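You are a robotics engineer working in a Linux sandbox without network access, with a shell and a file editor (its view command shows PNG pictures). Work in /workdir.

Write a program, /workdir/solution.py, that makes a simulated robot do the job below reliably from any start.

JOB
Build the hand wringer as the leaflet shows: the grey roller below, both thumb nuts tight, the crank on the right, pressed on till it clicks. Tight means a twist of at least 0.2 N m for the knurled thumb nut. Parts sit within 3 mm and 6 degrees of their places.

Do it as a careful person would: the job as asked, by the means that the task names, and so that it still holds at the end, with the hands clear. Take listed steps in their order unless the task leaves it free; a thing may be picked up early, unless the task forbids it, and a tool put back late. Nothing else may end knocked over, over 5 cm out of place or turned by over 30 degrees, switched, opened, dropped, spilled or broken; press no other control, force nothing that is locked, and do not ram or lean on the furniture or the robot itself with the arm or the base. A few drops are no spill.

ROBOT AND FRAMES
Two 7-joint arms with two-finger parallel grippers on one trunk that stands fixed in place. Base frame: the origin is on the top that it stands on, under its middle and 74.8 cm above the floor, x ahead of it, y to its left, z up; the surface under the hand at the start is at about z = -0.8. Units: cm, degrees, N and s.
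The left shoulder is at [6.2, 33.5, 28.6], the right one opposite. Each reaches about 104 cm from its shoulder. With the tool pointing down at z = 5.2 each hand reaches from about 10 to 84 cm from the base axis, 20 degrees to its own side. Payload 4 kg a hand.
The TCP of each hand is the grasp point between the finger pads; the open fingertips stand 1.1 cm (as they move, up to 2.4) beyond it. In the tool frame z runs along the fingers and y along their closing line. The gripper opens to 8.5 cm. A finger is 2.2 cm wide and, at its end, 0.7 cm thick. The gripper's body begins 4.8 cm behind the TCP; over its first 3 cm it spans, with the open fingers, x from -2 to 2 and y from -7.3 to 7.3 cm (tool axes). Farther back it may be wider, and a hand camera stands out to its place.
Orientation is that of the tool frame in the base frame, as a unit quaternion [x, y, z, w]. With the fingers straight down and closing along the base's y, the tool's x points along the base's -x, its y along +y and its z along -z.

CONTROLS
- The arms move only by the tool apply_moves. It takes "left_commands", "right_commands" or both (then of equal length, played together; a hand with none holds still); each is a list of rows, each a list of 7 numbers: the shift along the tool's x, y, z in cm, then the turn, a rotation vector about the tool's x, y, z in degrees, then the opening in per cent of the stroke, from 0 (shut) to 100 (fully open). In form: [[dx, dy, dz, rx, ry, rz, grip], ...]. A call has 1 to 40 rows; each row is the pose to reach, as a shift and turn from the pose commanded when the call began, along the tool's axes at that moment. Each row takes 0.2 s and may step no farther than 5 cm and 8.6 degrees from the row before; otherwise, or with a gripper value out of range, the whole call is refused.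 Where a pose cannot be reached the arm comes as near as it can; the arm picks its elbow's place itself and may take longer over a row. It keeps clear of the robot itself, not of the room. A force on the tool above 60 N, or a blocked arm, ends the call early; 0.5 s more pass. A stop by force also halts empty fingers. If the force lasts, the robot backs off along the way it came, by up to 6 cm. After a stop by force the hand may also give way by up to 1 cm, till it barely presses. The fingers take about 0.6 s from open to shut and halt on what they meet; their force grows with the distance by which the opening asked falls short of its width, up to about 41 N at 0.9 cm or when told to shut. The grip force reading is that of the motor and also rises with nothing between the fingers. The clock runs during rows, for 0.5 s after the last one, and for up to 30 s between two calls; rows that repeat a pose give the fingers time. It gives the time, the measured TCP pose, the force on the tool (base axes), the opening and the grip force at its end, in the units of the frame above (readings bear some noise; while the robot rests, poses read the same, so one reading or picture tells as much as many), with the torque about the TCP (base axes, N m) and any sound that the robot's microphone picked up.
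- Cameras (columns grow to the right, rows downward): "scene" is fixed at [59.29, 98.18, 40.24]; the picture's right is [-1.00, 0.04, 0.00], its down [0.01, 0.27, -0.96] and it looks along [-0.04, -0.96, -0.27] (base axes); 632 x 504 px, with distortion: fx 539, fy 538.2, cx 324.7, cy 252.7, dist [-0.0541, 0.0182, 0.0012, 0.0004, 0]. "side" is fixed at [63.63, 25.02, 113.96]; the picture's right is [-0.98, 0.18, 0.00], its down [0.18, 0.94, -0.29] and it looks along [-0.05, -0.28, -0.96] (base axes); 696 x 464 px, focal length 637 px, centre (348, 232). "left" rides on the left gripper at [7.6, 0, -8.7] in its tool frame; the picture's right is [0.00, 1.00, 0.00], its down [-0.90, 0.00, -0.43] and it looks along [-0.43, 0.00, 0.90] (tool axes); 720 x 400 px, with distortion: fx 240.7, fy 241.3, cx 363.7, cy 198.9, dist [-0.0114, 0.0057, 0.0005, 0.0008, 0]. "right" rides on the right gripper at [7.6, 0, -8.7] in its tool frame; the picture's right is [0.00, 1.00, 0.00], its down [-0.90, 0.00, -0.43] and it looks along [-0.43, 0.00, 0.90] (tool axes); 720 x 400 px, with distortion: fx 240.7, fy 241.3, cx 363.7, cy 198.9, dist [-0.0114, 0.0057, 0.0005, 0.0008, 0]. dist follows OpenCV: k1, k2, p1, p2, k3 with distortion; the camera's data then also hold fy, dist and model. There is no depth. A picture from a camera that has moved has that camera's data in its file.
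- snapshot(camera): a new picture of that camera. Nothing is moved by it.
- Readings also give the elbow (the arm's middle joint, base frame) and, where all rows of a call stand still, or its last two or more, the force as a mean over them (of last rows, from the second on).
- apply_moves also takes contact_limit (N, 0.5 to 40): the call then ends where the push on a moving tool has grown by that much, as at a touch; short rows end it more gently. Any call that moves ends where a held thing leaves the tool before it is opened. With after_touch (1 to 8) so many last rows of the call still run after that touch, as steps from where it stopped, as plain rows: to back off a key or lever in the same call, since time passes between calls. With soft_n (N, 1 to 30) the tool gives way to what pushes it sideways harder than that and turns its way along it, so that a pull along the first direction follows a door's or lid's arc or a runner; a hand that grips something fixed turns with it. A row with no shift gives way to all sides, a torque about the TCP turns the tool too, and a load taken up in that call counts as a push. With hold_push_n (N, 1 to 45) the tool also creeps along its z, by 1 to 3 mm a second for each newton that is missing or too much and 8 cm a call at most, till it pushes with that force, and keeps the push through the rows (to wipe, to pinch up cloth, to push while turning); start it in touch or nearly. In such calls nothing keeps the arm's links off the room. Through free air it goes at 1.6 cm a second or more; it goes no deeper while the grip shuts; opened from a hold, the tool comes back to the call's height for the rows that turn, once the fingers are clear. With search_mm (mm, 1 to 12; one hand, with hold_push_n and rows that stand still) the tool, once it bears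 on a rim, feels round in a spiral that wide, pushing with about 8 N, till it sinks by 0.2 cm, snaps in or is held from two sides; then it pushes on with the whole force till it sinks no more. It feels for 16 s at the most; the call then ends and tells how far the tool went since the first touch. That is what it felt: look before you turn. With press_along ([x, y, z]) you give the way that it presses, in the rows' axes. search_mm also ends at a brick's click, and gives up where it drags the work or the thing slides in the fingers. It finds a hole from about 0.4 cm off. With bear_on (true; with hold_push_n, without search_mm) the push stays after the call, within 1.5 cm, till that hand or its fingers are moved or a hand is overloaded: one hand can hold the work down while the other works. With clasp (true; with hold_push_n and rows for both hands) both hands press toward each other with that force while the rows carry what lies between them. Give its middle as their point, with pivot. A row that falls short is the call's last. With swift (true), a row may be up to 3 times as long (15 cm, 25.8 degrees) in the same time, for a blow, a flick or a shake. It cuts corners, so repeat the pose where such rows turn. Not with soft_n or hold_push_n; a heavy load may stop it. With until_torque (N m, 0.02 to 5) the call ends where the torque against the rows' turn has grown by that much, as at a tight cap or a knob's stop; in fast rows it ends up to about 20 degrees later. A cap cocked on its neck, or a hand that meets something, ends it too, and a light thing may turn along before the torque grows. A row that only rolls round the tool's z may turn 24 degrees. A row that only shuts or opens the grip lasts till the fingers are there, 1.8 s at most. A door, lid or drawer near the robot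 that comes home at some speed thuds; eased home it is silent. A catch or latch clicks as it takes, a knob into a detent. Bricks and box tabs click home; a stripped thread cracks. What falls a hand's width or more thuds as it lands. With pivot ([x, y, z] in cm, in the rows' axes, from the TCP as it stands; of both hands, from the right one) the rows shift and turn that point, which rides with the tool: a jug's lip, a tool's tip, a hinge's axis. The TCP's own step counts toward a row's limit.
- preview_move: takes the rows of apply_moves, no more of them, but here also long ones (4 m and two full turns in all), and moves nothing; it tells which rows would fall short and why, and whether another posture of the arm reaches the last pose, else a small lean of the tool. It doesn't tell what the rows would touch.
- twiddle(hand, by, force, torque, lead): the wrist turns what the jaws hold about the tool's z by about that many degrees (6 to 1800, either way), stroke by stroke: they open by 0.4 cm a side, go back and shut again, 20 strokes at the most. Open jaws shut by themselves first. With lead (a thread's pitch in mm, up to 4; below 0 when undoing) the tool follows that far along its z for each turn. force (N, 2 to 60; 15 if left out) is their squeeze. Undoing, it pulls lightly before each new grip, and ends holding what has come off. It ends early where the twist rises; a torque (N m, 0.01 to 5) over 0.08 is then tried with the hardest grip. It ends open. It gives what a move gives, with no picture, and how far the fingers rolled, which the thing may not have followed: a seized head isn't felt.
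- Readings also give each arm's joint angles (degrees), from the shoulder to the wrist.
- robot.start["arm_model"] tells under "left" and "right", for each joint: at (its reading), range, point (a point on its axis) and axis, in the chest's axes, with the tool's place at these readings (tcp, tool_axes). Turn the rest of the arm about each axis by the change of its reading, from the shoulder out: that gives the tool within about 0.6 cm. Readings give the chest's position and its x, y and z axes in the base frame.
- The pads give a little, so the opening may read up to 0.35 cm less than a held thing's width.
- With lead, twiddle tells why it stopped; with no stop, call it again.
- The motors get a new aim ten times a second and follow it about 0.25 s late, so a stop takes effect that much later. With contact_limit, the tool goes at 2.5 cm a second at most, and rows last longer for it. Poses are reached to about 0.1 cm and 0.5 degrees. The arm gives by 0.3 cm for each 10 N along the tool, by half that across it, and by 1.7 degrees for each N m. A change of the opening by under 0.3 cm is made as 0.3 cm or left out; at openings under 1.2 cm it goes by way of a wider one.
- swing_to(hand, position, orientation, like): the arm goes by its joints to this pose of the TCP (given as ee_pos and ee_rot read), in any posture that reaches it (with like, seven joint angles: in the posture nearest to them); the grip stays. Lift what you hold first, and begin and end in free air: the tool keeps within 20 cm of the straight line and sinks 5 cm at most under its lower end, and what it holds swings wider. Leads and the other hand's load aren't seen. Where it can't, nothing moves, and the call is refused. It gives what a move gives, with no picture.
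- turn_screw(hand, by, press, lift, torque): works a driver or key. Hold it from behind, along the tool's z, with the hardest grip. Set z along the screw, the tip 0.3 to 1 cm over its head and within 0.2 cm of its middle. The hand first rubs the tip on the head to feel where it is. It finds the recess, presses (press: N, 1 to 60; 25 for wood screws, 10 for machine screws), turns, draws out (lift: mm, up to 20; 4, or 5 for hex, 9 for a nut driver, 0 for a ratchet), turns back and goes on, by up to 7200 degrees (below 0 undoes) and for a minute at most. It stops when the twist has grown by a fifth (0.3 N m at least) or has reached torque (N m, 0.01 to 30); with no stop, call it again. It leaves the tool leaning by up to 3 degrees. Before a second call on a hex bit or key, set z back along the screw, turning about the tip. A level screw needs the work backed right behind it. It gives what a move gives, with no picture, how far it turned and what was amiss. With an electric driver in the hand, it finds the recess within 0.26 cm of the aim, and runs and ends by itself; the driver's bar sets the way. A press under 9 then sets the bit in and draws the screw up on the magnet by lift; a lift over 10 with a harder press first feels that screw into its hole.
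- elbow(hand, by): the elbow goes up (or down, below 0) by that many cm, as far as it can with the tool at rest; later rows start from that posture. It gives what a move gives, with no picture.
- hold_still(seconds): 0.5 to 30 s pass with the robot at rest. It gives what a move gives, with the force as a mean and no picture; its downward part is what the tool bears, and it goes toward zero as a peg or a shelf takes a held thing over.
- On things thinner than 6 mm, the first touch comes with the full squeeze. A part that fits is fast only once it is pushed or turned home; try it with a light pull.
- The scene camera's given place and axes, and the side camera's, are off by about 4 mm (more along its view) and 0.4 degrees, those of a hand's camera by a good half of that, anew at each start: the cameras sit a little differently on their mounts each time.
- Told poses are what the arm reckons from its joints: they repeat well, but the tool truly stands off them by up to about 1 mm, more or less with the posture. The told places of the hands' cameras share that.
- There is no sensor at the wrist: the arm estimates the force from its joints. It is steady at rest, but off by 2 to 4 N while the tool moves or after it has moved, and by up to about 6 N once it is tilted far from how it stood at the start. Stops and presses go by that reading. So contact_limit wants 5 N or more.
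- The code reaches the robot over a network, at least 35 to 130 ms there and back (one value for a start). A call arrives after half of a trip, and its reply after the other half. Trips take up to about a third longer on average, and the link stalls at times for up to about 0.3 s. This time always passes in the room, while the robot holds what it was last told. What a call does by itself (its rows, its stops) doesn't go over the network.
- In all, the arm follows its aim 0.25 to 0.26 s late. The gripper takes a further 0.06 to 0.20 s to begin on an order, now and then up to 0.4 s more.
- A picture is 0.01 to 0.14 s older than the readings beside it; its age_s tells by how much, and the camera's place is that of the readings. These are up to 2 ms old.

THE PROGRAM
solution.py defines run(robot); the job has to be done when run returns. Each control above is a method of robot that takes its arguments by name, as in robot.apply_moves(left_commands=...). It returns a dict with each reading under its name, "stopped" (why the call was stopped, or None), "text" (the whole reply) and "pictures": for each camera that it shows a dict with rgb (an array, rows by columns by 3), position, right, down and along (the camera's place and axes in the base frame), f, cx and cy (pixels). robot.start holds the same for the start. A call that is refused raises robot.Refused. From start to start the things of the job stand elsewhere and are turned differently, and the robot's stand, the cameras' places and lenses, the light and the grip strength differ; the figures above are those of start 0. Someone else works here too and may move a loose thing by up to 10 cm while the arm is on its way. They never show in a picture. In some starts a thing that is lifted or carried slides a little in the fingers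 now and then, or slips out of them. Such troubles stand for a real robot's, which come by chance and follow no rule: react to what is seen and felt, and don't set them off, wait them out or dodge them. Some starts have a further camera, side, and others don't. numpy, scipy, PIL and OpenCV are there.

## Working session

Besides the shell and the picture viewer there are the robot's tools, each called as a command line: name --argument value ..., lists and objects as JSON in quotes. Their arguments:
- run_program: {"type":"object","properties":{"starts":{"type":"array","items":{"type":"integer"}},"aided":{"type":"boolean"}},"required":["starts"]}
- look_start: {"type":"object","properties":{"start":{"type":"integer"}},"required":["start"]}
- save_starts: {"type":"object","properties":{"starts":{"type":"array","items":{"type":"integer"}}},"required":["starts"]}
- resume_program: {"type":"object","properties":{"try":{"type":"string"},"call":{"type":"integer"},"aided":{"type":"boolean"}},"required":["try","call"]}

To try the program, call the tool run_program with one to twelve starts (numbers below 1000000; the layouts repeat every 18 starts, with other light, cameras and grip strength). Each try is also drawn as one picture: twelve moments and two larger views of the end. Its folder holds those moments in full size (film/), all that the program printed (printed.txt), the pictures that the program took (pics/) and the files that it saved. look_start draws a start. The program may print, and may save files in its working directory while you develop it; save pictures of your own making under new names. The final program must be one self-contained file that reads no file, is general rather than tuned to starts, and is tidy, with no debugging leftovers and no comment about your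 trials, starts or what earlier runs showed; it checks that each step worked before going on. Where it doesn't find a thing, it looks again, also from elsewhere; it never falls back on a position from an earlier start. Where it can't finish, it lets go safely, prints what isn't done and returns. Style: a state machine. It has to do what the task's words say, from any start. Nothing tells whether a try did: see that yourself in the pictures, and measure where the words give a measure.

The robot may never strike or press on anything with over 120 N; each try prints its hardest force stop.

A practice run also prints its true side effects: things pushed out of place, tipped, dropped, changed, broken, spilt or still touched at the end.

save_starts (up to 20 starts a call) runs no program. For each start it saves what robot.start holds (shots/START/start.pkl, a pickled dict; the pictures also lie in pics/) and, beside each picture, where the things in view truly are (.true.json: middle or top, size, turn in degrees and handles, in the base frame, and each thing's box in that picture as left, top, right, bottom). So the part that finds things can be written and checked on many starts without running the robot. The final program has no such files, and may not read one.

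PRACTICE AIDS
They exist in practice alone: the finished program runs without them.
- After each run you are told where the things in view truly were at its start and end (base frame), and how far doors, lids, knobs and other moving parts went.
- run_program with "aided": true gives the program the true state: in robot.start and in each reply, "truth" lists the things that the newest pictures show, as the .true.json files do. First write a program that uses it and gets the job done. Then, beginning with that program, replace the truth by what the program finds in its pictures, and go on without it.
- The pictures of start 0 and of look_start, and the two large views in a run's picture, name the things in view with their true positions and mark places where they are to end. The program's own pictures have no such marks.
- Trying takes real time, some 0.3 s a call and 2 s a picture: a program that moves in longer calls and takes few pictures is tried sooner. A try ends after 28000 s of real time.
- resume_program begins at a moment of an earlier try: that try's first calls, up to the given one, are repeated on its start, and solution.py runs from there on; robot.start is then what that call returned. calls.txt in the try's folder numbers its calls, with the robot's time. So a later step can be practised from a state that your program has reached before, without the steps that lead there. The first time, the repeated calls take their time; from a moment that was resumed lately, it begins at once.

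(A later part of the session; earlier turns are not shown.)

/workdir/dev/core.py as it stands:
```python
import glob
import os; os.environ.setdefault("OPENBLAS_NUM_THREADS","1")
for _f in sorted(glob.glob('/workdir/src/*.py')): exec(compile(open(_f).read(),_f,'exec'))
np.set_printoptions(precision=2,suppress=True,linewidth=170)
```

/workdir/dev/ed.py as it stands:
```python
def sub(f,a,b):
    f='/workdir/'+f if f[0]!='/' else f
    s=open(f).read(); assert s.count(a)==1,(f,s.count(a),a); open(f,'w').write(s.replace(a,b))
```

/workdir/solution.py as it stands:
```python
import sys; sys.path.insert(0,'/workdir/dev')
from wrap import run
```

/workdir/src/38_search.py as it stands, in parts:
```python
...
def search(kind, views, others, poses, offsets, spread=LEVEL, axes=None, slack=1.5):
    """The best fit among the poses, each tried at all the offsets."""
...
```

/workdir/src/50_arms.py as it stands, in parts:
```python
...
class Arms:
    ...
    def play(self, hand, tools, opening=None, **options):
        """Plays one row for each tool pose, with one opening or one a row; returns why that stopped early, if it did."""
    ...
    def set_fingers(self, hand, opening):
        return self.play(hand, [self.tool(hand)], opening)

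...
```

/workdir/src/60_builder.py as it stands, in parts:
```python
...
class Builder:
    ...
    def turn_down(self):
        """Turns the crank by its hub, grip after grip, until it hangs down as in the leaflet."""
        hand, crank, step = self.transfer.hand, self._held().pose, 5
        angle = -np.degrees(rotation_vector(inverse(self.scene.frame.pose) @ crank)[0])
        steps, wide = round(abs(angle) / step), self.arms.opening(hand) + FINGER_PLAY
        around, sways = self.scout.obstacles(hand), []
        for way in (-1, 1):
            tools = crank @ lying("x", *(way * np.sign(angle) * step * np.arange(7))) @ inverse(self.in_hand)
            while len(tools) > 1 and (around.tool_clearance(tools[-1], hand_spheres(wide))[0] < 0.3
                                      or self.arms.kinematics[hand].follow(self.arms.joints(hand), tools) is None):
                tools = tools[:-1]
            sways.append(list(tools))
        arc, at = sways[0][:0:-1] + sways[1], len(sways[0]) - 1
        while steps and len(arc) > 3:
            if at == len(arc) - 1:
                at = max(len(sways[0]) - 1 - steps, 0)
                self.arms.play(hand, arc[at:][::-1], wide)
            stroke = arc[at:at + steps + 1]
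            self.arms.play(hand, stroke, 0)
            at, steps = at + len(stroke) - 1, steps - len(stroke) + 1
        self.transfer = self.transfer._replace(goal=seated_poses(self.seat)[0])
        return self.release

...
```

resume_program --try "025_start8" --call 204 --aided true

```text
start 8: the program ran to its end; ended at 653 s after 30 calls; force stops 0; side effects: none; picture: runs/030_start8/film.png
truly, at the start (base frame, cm): bearing liner middle [51.9, -22.2, 4.8], turned -168.0 degrees; pressure block middle [67.0, -20.3, 2.3], turned 80.0 degrees; wringer spring middle [55.8, 32.0, 1.8], turned -98.0 degrees; bearing liner middle [54.9, -10.8, 4.8], turned 118.0 degrees; pressure block middle [57.0, 38.8, 3.2], turned 19.0 degrees; wringer spring middle [49.0, 40.5, 1.8], turned -115.0 degrees; grey roller middle [60.3, -15.8, 2.7], turned -12.0 degrees; yellow roller middle [70.2, 29.2, 2.7], turned -12.0 degrees; top bar middle [36.8, -20.5, 1.9], turned -155.0 degrees; knurled thumb nut middle [67.8, -1.6, 1.6], turned -39.0 degrees; knurled thumb nut middle [71.7, 12.9, 1.6], turned -136.0 degrees; wringer crank middle [61.3, 33.9, 1.8], turned -123.0 degrees; hand wringer leaflet middle [25.6, 18.0, 13.1], turned 68.0 degrees; wringer frame middle [52.2, 10.1, 8.6], turned 78.0 degrees; wringer board middle [56.1, 9.2, 1.3], turned 78.0 degrees; canning lid middle [18.8, -53.8, 20.9], turned 158.0 degrees
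truly, at the end (base frame, cm): bearing liner middle [50.3, 0.8, 7.0], turned -102.0 degrees; pressure block middle [54.4, 19.3, 11.8], turned 78.0 degrees; wringer spring middle [54.4, 19.3, 13.6], turned -128.0 degrees; bearing liner middle [54.4, 19.3, 7.0], turned 78.0 degrees; pressure block middle [50.3, 0.8, 11.8], turned -102.0 degrees; wringer spring middle [50.3, 0.8, 13.6], turned 125.0 degrees; grey roller middle [52.3, 10.0, 4.7], turned -12.0 degrees; yellow roller middle [52.5, 11.0, 8.7], turned -12.0 degrees; top bar middle [52.3, 10.1, 16.0], turned -102.0 degrees; knurled thumb nut middle [48.4, 1.2, 16.4], turned -65.0 degrees; knurled thumb nut middle [56.3, 18.9, 16.4], turned 7.0 degrees; wringer crank middle [54.6, 23.8, 6.2], turned 168.0 degrees; canning lid middle [18.8, -53.8, 20.9], turned 158.0 degrees; canning lid middle [9.0, -51.6, 20.9], turned 158.0 degrees; jar sealer pump middle [30.4, -68.6, 25.4], slid to -0.0 (shut 0.0, open 4.0); new plum jam jar middle [18.8, -53.8, 15.5], turned 158.0 degrees
truly, parts that move: jar sealer pump slides from 0 (shut) to 40 (open) mm: -0 at the start, -0 to -0 on the way, -0 at the end
The wringer is built.
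```

```bash
cd /workdir && cat runs/030_start8/log.txt | cut -c1-170; ls runs/030_start8/ov | xargs
```

```text
  [204] choose t=0 cpu=1 
== crank: left cost 2.5 fitting True lean 13>15 w2.36
  [204] approach t=0 cpu=1 
    search crank 0.83 err[0.03 0.   0.01] tilt86/88 yaw0.1
  [206] grip t=587 cpu=1 
      #207 apply_moves left {'contact_limit': 8.0} F[3.3, 0.0, 1.4] M[-0.1, 0.56, 0.17] o4.46 p[62.95, 35.74, 3.71] 
  [208] lift t=592 cpu=1 
  [209] carry_over t=593 cpu=1 
    fit crank 0.73 d[ 0.   -0.01 -0.02][-0.3  0.1  0. ] err[ 0.03 -0.03  0.09] tilt90/91 yaw0.2
    search crank 0.73 err[ 0.03 -0.04  0.1 ] tilt90/91 yaw0.2
    fit frame 0.77 d[ 0.05 -0.02  0.13][-0.   0.1 -0.2] err[ 0.   -0.05  0.09] tilt0/0 yaw-0.4
  [211] back_up t=596 cpu=2 [4.5  0.02 0.65]
      #213 swing_to right {} F[3.0, -0.9, 0.4] M[-0.09, 0.28, 0.1] o0.0 p[48.55, -6.98, 21.02] 
      like [ -4.  39.   0. 123.  89. -68. -20.] got [-5.3, 38.8, -1.9, 122.6, 88.8, -67.1, -19.8]
      #214 swing_to right {} F[1.6, 0.1, -0.4] M[-0.08, 0.17, -0.16] o0.0 p[48.56, -7.01, 8.73] 
      like [ -4.  58.   0. 121.  82. -70.  -1.] got [-6.2, 58.4, -3.0, 120.6, 82.4, -67.4, -0.8]
      #216 apply_moves right {'contact_limit': 8.0} F[1.6, -0.1, -2.0] M[0.19, 0.12, -0.14] o0.0 p[49.38, -3.04, 8.85] 
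  [216] align t=614 cpu=2 [4.47 0.05 0.61]
      #217 apply_moves left {'contact_limit': 8.0} F[2.0, 0.9, 1.5] M[0.01, 0.42, 0.02] o2.41 p[55.76, 25.57, 10.42] 
    fit crank 0.71 d[-0.01 -0.01 -0.02][-0.1 -0.1 -0.2] err[-0.06  0.    0.04] tilt90/91 yaw-0.2
    search crank 0.71 err[-0.06 -0.    0.06] tilt90/91 yaw-0.3
  [218] insert t=616 cpu=2 [2.18 0.08 0.22]
      #219 apply_moves left {'contact_limit': 8.0} F[4.8, 6.5, -2.3] M[0.11, 0.41, -0.01] o2.41 p[55.18, 23.39, 10.45] 
  [219] press t=620 cpu=2 [-0.05  0.06  0.72]
      #220 apply_moves left {} F[4.3, 7.8, -2.1] M[0.09, 0.43, -0.03] o2.41 p[55.2, 23.4, 10.45] 
      #221 apply_moves left {} F[5.0, 11.3, -2.2] M[0.06, 0.45, -0.08] o2.41 p[55.22, 23.44, 10.45] 
      #222 apply_moves left {} F[5.6, 15.1, -2.1] M[0.13, 0.45, -0.14] o2.41 p[55.22, 23.47, 10.46] 
      #223 apply_moves left {} F[6.8, 19.7, -2.4] M[0.18, 0.33, -0.24] o2.41 p[55.2, 23.43, 10.44] heard: snap
      #224 apply_moves left {} F[5.4, 7.6, -2.3] M[0.14, 0.44, -0.1] o2.41 p[55.2, 23.36, 10.43] 
      #225 apply_moves left {} F[4.5, 4.2, -2.0] M[0.09, 0.48, -0.08] o2.41 p[55.21, 23.35, 10.42] 
  [226] turn_down t=630 cpu=2 [-0.11  0.08  0.56]
  [229] release t=638 cpu=2 [-0.08  0.09  0.38]
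    search crank 0.78 err[-0.01  0.01 -0.  ] tilt14/90 yaw0.1
    search crank 0.78 err[ 0.05 -0.   -0.14] tilt14/90 yaw0.5
  [232] choose t=641 cpu=3 
  [232] finish t=641 cpu=3 
The wringer is built.
206.pkl 211.pkl 218.pkl 232.pkl
```

```bash
cd /workdir/dev && python3 - <<'E'
from ed import sub
sub('src/60_builder.py','''                self.arms.play(hand, arc[at:][::-1], wide)
            stroke = arc[at:at + steps + 1]
            self.arms.play(hand, stroke, 0)
''','''                self.arms.set_fingers(hand, wide)
                self.arms.play(hand, arc[at:][::-1])
                self.arms.set_fingers(hand, 0)
            stroke = arc[at:at + steps + 1]
            self.arms.play(hand, stroke)
''')
E
cat > /workdir/dev/build.sh <<'E'
#!/bin/sh
cd /workdir && cat src/*.py > solution.py && python3 -c "import ast;ast.parse(open('solution.py').read())" && wc -l solution.py
E
cat > /workdir/dev/sum.py <<'E'
"""sum.py RUNNO... : one short digest per run"""
import sys,glob,re
for n in sys.argv[1:]:
    d=glob.glob(f'/workdir/runs/{int(n):03d}_*')[0];L=open(d+'/log.txt').read().split('\n');out=[];t=0;last=''
    for l in L:
        m=re.match(r'  \[(\d+)\] (\w+) t=(\d+)',l)
        if m:
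            t=m[3]
            if m[2] in('inspect','survey','replan','recover','look_elsewhere','give_up','feel') or m[2]==last=='insert': out.append(f'{m[2] if m[2]!="insert" else "JAM"}@{m[1]}')
            last=m[2]
        elif l.startswith('=='): out.append('|'+''.join(w[0] if i<len(l[3:].split(':')[0].split())-1 else w[:3].capitalize() for i,w in enumerate(l[3:].split(':')[0].split()))+('' if 'fitting True' in l else '(park)'))
        elif 'heard' in l: out.append('<'+re.search(r'heard: ([^|]*)',l)[1].strip()+'@'+re.search(r'#(\d+)',l)[1]+'>')
        elif 'swing_to' in l and l[0]==' ': out.append('sw')
        elif l and l[0]!=' ': out.append('['+l[:110]+']')
    print(d.split('/')[-1],f't={t}',' '.join(out))
E
echo '{"save":["choose","recover","insert","inspect","replan"]}' > cfg.json; df -h /workdir | tail -1
```

```text
/dev/vda        252G  2.5G   79G   4% /
```

run_program --starts '[0,1,2,4]' --aided true

```text
start 0: the program ran to its end; ended at 448 s after 208 calls; force stops 0; side effects: pb spring1 is still touched; picture: runs/031_start0/film.png
truly, at the start (base frame, cm): bearing liner middle [77.8, -11.6, 4.2], turned 74.0 degrees; pressure block middle [57.4, -14.6, 2.6], turned -14.0 degrees; wringer spring middle [22.5, 1.0, 1.2], turned -93.0 degrees; bearing liner middle [64.3, -25.2, 4.2], turned 89.0 degrees; pressure block middle [31.1, 19.3, 2.6], turned 50.0 degrees; wringer spring middle [14.5, 9.9, 1.2], turned -19.0 degrees; grey roller middle [70.5, -13.4, 2.1], turned 44.0 degrees; yellow roller middle [38.3, 19.4, 2.1], turned 44.0 degrees; top bar middle [64.8, -37.0, 1.3], turned -133.0 degrees; knurled thumb nut middle [63.3, -0.2, 0.9], turned 41.0 degrees; knurled thumb nut middle [54.4, 1.5, 0.9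], turned 152.0 degrees; wringer crank middle [18.5, 16.9, 1.2], turned -123.0 degrees; hand wringer leaflet middle [24.2, -22.3, 12.4], turned 133.0 degrees; wringer frame middle [44.5, -6.1, 7.9], turned 134.0 degrees; wringer board middle [47.3, -3.3, 0.7], turned 134.0 degrees
truly, at the end (base frame, cm): bearing liner middle [37.8, 0.7, 6.4], turned 134.0 degrees; pressure block middle [37.8, 0.8, 11.1], turned 134.0 degrees; wringer spring middle [51.1, -12.8, 12.9], turned -18.0 degrees; bearing liner middle [51.1, -12.9, 6.4], turned -46.0 degrees; pressure block middle [51.1, -12.8, 11.1], turned 134.0 degrees; wringer spring middle [21.9, -50.1, 40.4], turned -72.0 degrees; grey roller middle [44.5, -6.0, 4.0], turned -136.0 degrees; yellow roller middle [43.7, -5.4, 8.0], turned 44.0 degrees; top bar middle [64.8, -37.0, 1.3], turned -133.0 degrees; knurled thumb nut middle [63.3, -0.2, 0.9], turned 41.0 degrees; knurled thumb nut middle [54.4, 1.5, 0.9], turned 152.0 degrees; wringer crank middle [18.5, 16.9, 1.2], turned -123.0 degrees; hand wringer leaflet middle [24.2, -22.3, 12.4], turned 133.0 degrees
truly, parts that move: jar sealer head slides from 0 (shut) to 36 (open) mm: 0.2 at the start, 0.2 to 0.2 on the way, 0.2 at the end
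right pressure block: the fingers did not close on it as expected
right pressure block: the fingers did not close on it as expected
right spring: it jams 1.3 cm short of its seat
right spring: it jams 2.5 cm short of its seat
right spring: there is no clear way for the right arm
right spring: there is no clear way for the right arm
right spring: there is no clear way for the right arm
right spring: there is no clear way for the right arm
right spring: there is no clear way for the right arm
right spring: there is no clear way for the right arm
right spring: there is no clear way for the right arm
right spring: there is no clear way for the right arm
right spring: there is no clear way for the right arm
right spring: there is no clear way for the right arm
Not done: right spring, top bar, left thumb nut, right thumb nut, crank

start 1: the program ran to its end; ended at 1004 s after 387 calls; force stops 0; side effects: none; picture: runs/031_start1/film.png
truly, at the start (base frame, cm): bearing liner middle [91.2, 8.2, 0.8], turned 63.0 degrees; pressure block middle [54.9, 27.7, 3.1], turned -19.0 degrees; wringer spring middle [14.7, 11.6, 1.7], turned -163.0 degrees; bearing liner middle [70.9, 10.3, 4.7], turned 175.0 degrees; pressure block middle [14.1, 16.4, 3.1], turned -43.0 degrees; wringer spring middle [26.2, 9.7, 1.7], turned -67.0 degrees; grey roller middle [72.6, 17.8, 2.6], turned 79.0 degrees; yellow roller middle [27.5, 26.8, 2.6], turned 79.0 degrees; top bar middle [69.7, -2.0, 1.8], turned 169.0 degrees; knurled thumb nut middle [53.7, 22.6, 1.4], turned 79.0 degrees; knurled thumb nut middle [46.1, 27.0, 1.4], turned 69.0 degrees; wringer crank middle [12.1, 5.3, 1.7], turned 12.0 degrees; hand wringer leaflet middle [45.9, -16.1, 12.9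], turned 167.0 degrees; wringer frame middle [46.9, 9.2, 8.4], turned 169.0 degrees; wringer board middle [47.7, 13.1, 1.2], turned 169.0 degrees
truly, at the end (base frame, cm): bearing liner middle [37.8, 11.0, 6.9], turned -12.0 degrees; pressure block middle [56.3, 7.0, 11.6], turned 168.0 degrees; wringer spring middle [37.7, 11.0, 13.4], turned 17.0 degrees; bearing liner middle [56.3, 7.0, 6.9], turned 168.0 degrees; pressure block middle [37.7, 11.0, 11.6], turned 168.0 degrees; wringer spring middle [56.3, 7.1, 13.4], turned -144.0 degrees; grey roller middle [47.1, 9.0, 4.6], turned 78.0 degrees; yellow roller middle [46.0, 9.2, 8.6], turned 78.0 degrees; top bar middle [47.1, 9.1, 15.8], turned 168.0 degrees; knurled thumb nut middle [38.1, 12.9, 16.3], turned 104.0 degrees; knurled thumb nut middle [55.9, 5.2, 16.3], turned 120.0 degrees; wringer crank middle [33.4, 12.5, 6.0], turned 78.0 degrees
right liner: the fingers did not close on it as expected
right liner: the fingers did not close on it as expected
yellow roller: the frame is not where it stood
left spring: it jams 0.2 cm short of its seat
top bar: the left arm fell short by 12.8 cm: stopped in row 6 (left hand): the held thing left the tool; the commanded pose is now the measured one
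crank: there is no clear way for the right arm
crank: it did not click
The wringer is built.

start 2: the program ran to its end; ended at 635 s after 223 calls; force stops 0; side effects: none; picture: runs/031_start2/film.png
truly, at the start (base frame, cm): bearing liner middle [48.9, -25.8, 4.7], turned 158.0 degrees; pressure block middle [32.5, -27.5, 3.1], turned 129.0 degrees; wringer spring middle [71.5, 23.8, 1.7], turned -21.0 degrees; bearing liner middle [56.7, -18.8, 4.7], turned -30.0 degrees; pressure block middle [67.3, 5.5, 3.1], turned -39.0 degrees; wringer spring middle [56.5, 14.6, 1.7], turned -158.0 degrees; grey roller middle [39.7, -27.4, 2.6], turned -47.0 degrees; yellow roller middle [73.5, 3.9, 2.6], turned -47.0 degrees; top bar middle [18.2, -26.9, 1.5], turned 142.0 degrees; knurled thumb nut middle [54.7, -14.9, 1.5], turned -47.0 degrees; knurled thumb nut middle [61.3, -5.4, 1.5], turned -78.0 degrees; wringer crank middle [74.6, 16.8, 1.7], turned 21.0 degrees; wringer frame middle [47.8, -1.5, 8.5], turned 43.0 degrees; wringer board middle [50.5, -4.4, 1.2], turned 43.0 degrees; hand wringer leaflet middle [27.9, 17.5, 13.0], turned 47.0 degrees
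truly, at the end (base frame, cm): bearing liner middle [40.7, -8.0, 6.9], turned -137.0 degrees; pressure block middle [40.8, -8.0, 11.7], turned 43.0 degrees; wringer spring middle [55.0, 4.9, 13.5], turned -81.0 degrees; bearing liner middle [54.7, 4.9, 6.9], turned 43.0 degrees; pressure block middle [54.8, 4.9, 11.7], turned 43.0 degrees; wringer spring middle [40.9, -8.0, 13.5], turned -68.0 degrees; grey roller middle [47.7, -1.6, 4.6], turned 133.0 degrees; yellow roller middle [48.4, -0.9, 8.6], turned -47.0 degrees; top bar middle [47.8, -1.6, 15.9], turned -137.0 degrees; knurled thumb nut middle [39.5, -6.5, 16.3], turned 83.0 degrees; knurled thumb nut middle [56.1, 3.5, 16.3], turned -65.0 degrees; wringer crank middle [56.2, 9.8, 7.8], turned 133.0 degrees; jar sealer head middle [-5.1, -60.1, 28.4], slid to 0.02 (shut 0.0, open 3.6); jar sealer pump middle [-15.0, -53.6, 25.3], slid to -0.0 (shut 0.0, open 4.0); jar sealer middle [-8.8, -57.4, 22.7], turned 133.0 degrees
truly, parts that move: jar sealer head slides from 0 (shut) to 36 (open) mm: 0.2 at the start, 0.2 to 0.2 on the way, 0.2 at the end; jar sealer pump slides from 0 (shut) to 40 (open) mm: -0 at the start, -0 to -0 on the way, -0 at the end
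The wringer is built.

start 4: the program ran to its end; ended at 789 s after 319 calls; force stops 0; side effects: none; picture: runs/031_start4/film.png
truly, at the start (base frame, cm): bearing liner middle [81.9, -23.4, 1.0], turned 40.0 degrees; pressure block middle [62.5, -3.6, 3.3], turned -11.0 degrees; wringer spring middle [36.9, 15.1, 1.9], turned -11.0 degrees; bearing liner middle [56.7, 9.0, 4.9], turned -178.0 degrees; pressure block middle [29.7, 19.4, 3.3], turned -1.0 degrees; wringer spring middle [16.3, 20.6, 1.9], turned 1.0 degrees; grey roller middle [71.5, -3.5, 2.8], turned 52.0 degrees; yellow roller middle [35.0, 24.5, 2.8], turned 52.0 degrees; top bar middle [69.3, -24.8, 2.0], turned 134.0 degrees; knurled thumb nut middle [61.9, 7.5, 1.6], turned 173.0 degrees; knurled thumb nut middle [50.0, 11.6, 1.6], turned 52.0 degrees; wringer crank middle [18.0, 12.3, 1.9], turned -71.0 degrees; hand wringer leaflet middle [36.7, -24.6, 13.1], turned 144.0 degrees; wringer frame middle [44.6, 0.1, 8.6], turned 142.0 degrees; wringer board middle [47.1, 3.3, 1.4], turned 142.0 degrees
truly, at the end (base frame, cm): bearing liner middle [37.2, 5.9, 7.1], turned -38.0 degrees; pressure block middle [52.2, -5.8, 11.8], turned -38.0 degrees; wringer spring middle [52.2, -5.8, 13.6], turned 6.0 degrees; bearing liner middle [52.2, -5.8, 7.1], turned -38.0 degrees; pressure block middle [37.2, 6.0, 11.8], turned 142.0 degrees; wringer spring middle [37.3, 6.0, 13.6], turned -26.0 degrees; grey roller middle [44.7, 0.0, 4.7], turned 52.0 degrees; yellow roller middle [43.9, 0.6, 8.7], turned -128.0 degrees; top bar middle [44.7, 0.1, 16.0], turned -38.0 degrees; knurled thumb nut middle [50.9, -7.3, 16.5], turned -76.0 degrees; knurled thumb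 nut middle [38.4, 7.5, 16.5], turned 29.0 degrees; wringer crank middle [33.9, 8.9, 6.1], turned 52.0 degrees; orange t-shirt middle [4.7, -63.0, 3.1], its own corners (two of the hem, then the upper outer ends) [[4.3, -65.0, 2.0], [6.0, -63.7, 0.0], [1.1, -57.9, 0.0], [14.4, -67.5, 0.6]], the middle of its top edge [8.8, -58.3, 0.0], 19% lying open
truly, parts that move: jar sealer head slides from 0 (shut) to 36 (open) mm: 0.2 at the start, 0.2 to 0.2 on the way, 0.2 at the end
left thumb nut: it jams 0.9 cm short of its seat
The wringer is built.
```

```bash
cd /workdir/dev; python3 sum.py 31 32 33 34
```

```text
031_start0 t=439 inspect@18 |lLin |rLin |gRol |yRol |lpBlo |rpBlo(park) [right pressure block: the fingers did not close on it as expected] recover@91 inspect@93 |rpBlo(park) [right pressure block: the fingers did not close on it as expected] recover@105 inspect@107 |rpBlo(park) replan@122 |rpBlo JAM@140 |lSpr |rSpr JAM@169 JAM@172 JAM@175 [right spring: it jams 1.3 cm short of its seat] recover@176 replan@177 replan@179 JAM@186 JAM@189 JAM@192 [right spring: it jams 2.5 cm short of its seat] recover@193 replan@194 [right spring: there is no clear way for the right arm] recover@194 replan@195 [right spring: there is no clear way for the right arm] recover@195 replan@196 [right spring: there is no clear way for the right arm] recover@196 replan@197 [right spring: there is no clear way for the right arm] recover@197 replan@198 [right spring: there is no clear way for the right arm] recover@198 replan@199 [right spring: there is no clear way for the right arm] recover@199 replan@200 [right spring: there is no clear way for the right arm] recover@200 replan@201 [right spring: there is no clear way for the right arm] recover@201 replan@202 [right spring: there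 is no clear way for the right arm] recover@202 replan@203 [right spring: there is no clear way for the right arm] give_up@203 [Not done: right spring, top bar, left thumb nut, right thumb nut, crank]Traceback (most recent call last):
  File "/workdir/dev/sum.py", line 4, in <module>
    d=glob.glob(f'/workdir/runs/{int(n):03d}_*')[0];L=open(d+'/log.txt').read().split('\n');out=[];t=0;last=''
      ~~~~~~~~~~~~~~~~~~~~~~~~~~~~~~~~~~~~~~~~~~^^^
IndexError: list index out of range
```

```bash
cd /workdir && wc -l src/*.py && cat dev/sum.py && cat dev/wrap.py && ls runs | tail -20
```

```text
    93 src/00_head.py
   162 src/10_kin.py
   113 src/20_shapes.py
    92 src/25_parts.py
   149 src/30_view.py
   202 src/35_fit.py
   103 src/38_search.py
   149 src/40_scene.py
   176 src/50_arms.py
   198 src/55_plan.py
    80 src/58_scout.py
   479 src/60_builder.py
  1996 total
"""sum.py RUNNO... : one short digest per run"""
import sys,glob,re
for n in sys.argv[1:]:
    d=glob.glob(f'/workdir/runs/{int(n):03d}_*')[0];L=open(d+'/log.txt').read().split('\n');out=[];t=0;last=''
    for l in L:
        m=re.match(r'  \[(\d+)\] (\w+) t=(\d+)',l)
        if m:
            t=m[3]
            if m[2] in('inspect','survey','replan','recover','look_elsewhere','give_up','feel') or m[2]==last=='insert': out.append(f'{m[2] if m[2]!="insert" else "JAM"}@{m[1]}')
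            last=m[2]
        elif l.startswith('=='): out.append('|'+''.join(w[0] if i<len(l[3:].split(':')[0].split())-1 else w[:3].capitalize() for i,w in enumerate(l[3:].split(':')[0].split()))+('' if 'fitting True' in l else '(park)'))
        elif 'heard' in l: out.append('<'+re.search(r'heard: ([^|]*)',l)[1].strip()+'@'+re.search(r'#(\d+)',l)[1]+'>')
        elif 'swing_to' in l and l[0]==' ': out.append('sw')
        elif l and l[0]!=' ': out.append('['+l[:110]+']')
    print(d.split('/')[-1],f't={t}',' '.join(out))
"""dev wrapper: logs states, fits, calls; saves overlays and resumable state"""
import sys,os,pickle,time,traceback,json,glob
sys.path.insert(0,'/workdir/dev')
import core
from core import *
from data import draw,NAMES
CFG=json.load(open('/workdir/dev/cfg.json'))
class Proxy:
    def __init__(s,r,n=0): s._r=r;s.start=r.start;s.Refused=r.Refused;s.n=n;s.truth=r.start.get('truth');s.t=0
    def __getattr__(s,name):
        f=getattr(s._r,name)
        def g(**k):
            s.n+=1;r=f(**k);s.truth=r.get('truth') or s.truth;s.t=r.get('time',s.t)
            if name!='snapshot':
                h=k.get('hand') or ('left' if 'left_commands' in k else 'right');t=r['text']
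                extra=[l for l in t.split('\n') if not l.startswith(('left_','right_','chest','time','left joints','right joints'))]
                if r['stopped'] or name!='apply_moves' or len(k)>1 or extra or CFG.get('all'):
                    print(f"      #{s.n} {name} {h} {({a:b for a,b in k.items() if 'comm' not in a and a not in('hand','position','orientation','like')})} F{r[h+'_force']} M{r[h+'_torque']} o{r[h+'_opening']} p{r[h+'_ee_pos']}",' | '.join(extra)[:400])
                if name in('twiddle','elbow'): print('      joints',r[h+'_joint angles'],r[h+'_ee_rot'])
                if name=='swing_to': print('      like',np.round(k['like']),'got',r[h+'_joint angles'])
            return r
        return g
def tr(P,thing):
    n={v:k for k,v in NAMES.items()};n['frame']='wringer frame'
    c=[t for t in (P.truth or []) if t['name']==n.get(thing.kind)]
    if not c: return ''
    t=min(c,key=lambda t:np.linalg.norm(thing.middle-t['centre']))
    return f" err{thing.middle-t['centre']} tilt{lean(thing.pose):.0f}/{t['tilt']} yaw{(np.degrees(np.arctan2(thing.pose[1,0],thing.pose[0,0]))-t['yaw']+45)%90-45:.1f}"
def run(robot):
    out=sys.stdout;sys.stdout=open('log.txt','w',buffering=1)
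    try: run2(robot)
    except Exception: traceback.print_exc(file=sys.stdout)
    finally: sys.stdout=out
    print(''.join(l for l in open('log.txt') if l[0] not in ' =')[-1500:])
def run2(robot):
    P=Proxy(robot);depth=[0];os.makedirs('ov',exist_ok=True);pend={}
    def spy(name):
        f=getattr(core,name)
        def g(*a,**k):
            depth[0]+=1
            try: t=f(*a,**k)
            finally: depth[0]-=1
            if depth[0]==0 and t.kind not in('holder','leaflet','board') and (name!='identify' or t.score>.45):
                views=a[1] if name=='search' else a[2];d=''
                if name=='fit':
                    ax=a[5] if len(a)>5 else shift(*t.middle);D=inverse(ax)@t.pose@inverse(a[1])@ax;d=f' d{D[:3,3]}{np.degrees(rotation_vector(D)).round(1)}'
                print(f'    {name} {t.kind} {t.score:.2f}{d}{tr(P,t)}'+(f' at{t.middle.round(1)} lean{lean(t.pose):.0f}' if name=='identify' else ''))
                if len(views)==1: pend.setdefault(P.n,[views[0],[]])[1].append((t.kind,t.pose,t.score,name))
            return t
        setattr(core,name,g)
    for n in('fit','search','identify'): spy(n)
    if 'arm_model' not in robot.start or robot.start['time']>0:
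        d=pickle.load(open(CFG['resume'],'rb'));now=robot.start;P.start=d['start'];B=Builder(P);P.n=d['n']
        B.arms.reading=d['reading'];B.arms.asked,B.arms.corrections,B.arms.gains=d['arms'];B.scene.__dict__.update(d['scene']);B.__dict__.update(d['b']);state=getattr(B,d['state']);N={s.name:s for s in SEATS};B.seat=N[B.seat.name];B.scene.fitted={N[s.name]:p for s,p in B.scene.fitted.items()}
        if B.transfer: B.transfer=B.transfer._replace(grasp=min(grasps(B.transfer.thing.kind),key=lambda g:np.abs(g.tool-B.transfer.grasp.tool).sum()))
    else: B=Builder(P);state=B.find_frame
    def flush():
        for n,(v,ts) in pend.items():
            w=copy.copy(v);w.image=None;w._paints={};w._edges={};w.raw=cv2.imencode('.png',v.raw)[1];w.clear=cv2.imencode('.png',v.clear)[1]
            pickle.dump((w,B.arms.gains[v.camera],ts,[(t.kind,t.pose) for t in B.scene.things()],P.truth),open(f'ov/{n:03d}.pkl','wb'))
        pend.clear()
    if CFG.get('exp'):
        import importlib;importlib.import_module(CFG['exp']).go(B,P);flush();return
    def logged(f):
        def g():
            nm=f.__name__
            if nm=='approach':
                T=B.transfer;print(f'== {B.seat.name}: {T.hand} cost {T.cost:.1f} fitting {T.fitting} lean {180-lean(T.start@T.grasp.tool):.0f}>{180-lean(T.goal@T.grasp.tool):.0f} w{T.grasp.pinch.width}')
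            print(f'  [{P.n}] {nm} t={P.t:.0f} cpu={time.process_time():.0f}',np.array(B.scene.misfit(B.seat,B.arms.tool(B.transfer.hand)@B.in_hand)) if B.in_hand is not None and B.transfer.fitting and nm not in('lift','carry_over') else '',flush=True)
            st={k:v for k,v in P.start.items()}
            if nm in CFG['save']:
                pickle.dump(dict(start=st,n=P.n,reading={k:v for k,v in B.arms.reading.items() if k!='pictures'},arms=(B.arms.asked,B.arms.corrections,B.arms.gains),scene=B.scene.__dict__,b={k:v for k,v in B.__dict__.items() if k not in('arms','scene','planner','scout','first_views') and not callable(v)},state=nm),open(f'st{P.n:03d}_{nm}.pkl','wb'))
            if nm==CFG.get('at','choose') and len(B.scene.fitted)>=CFG.get('stop',99): return None
            try: nxt=f()
            finally: flush()
            return nxt
        g.__name__=f.__name__
        return g
    for nm in [n for n in vars(Builder) if not n.startswith('_') and callable(getattr(B,n)) and n!='run']: setattr(B,nm,logged(getattr(B,nm)))
    B.find_frame=getattr(B,state.__name__)
    try: B.run()
    except Exception: traceback.print_exc(file=sys.stdout)
015_start8
016_start8
017_start8
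018_start8
019_start8
020_start8
021_start8
022_start8
023_start8
024_start8
025_start8
026_start8
027_start8
028_start8
029_start8
030_start8
031_start0
031_start1
031_start2
031_start4
```

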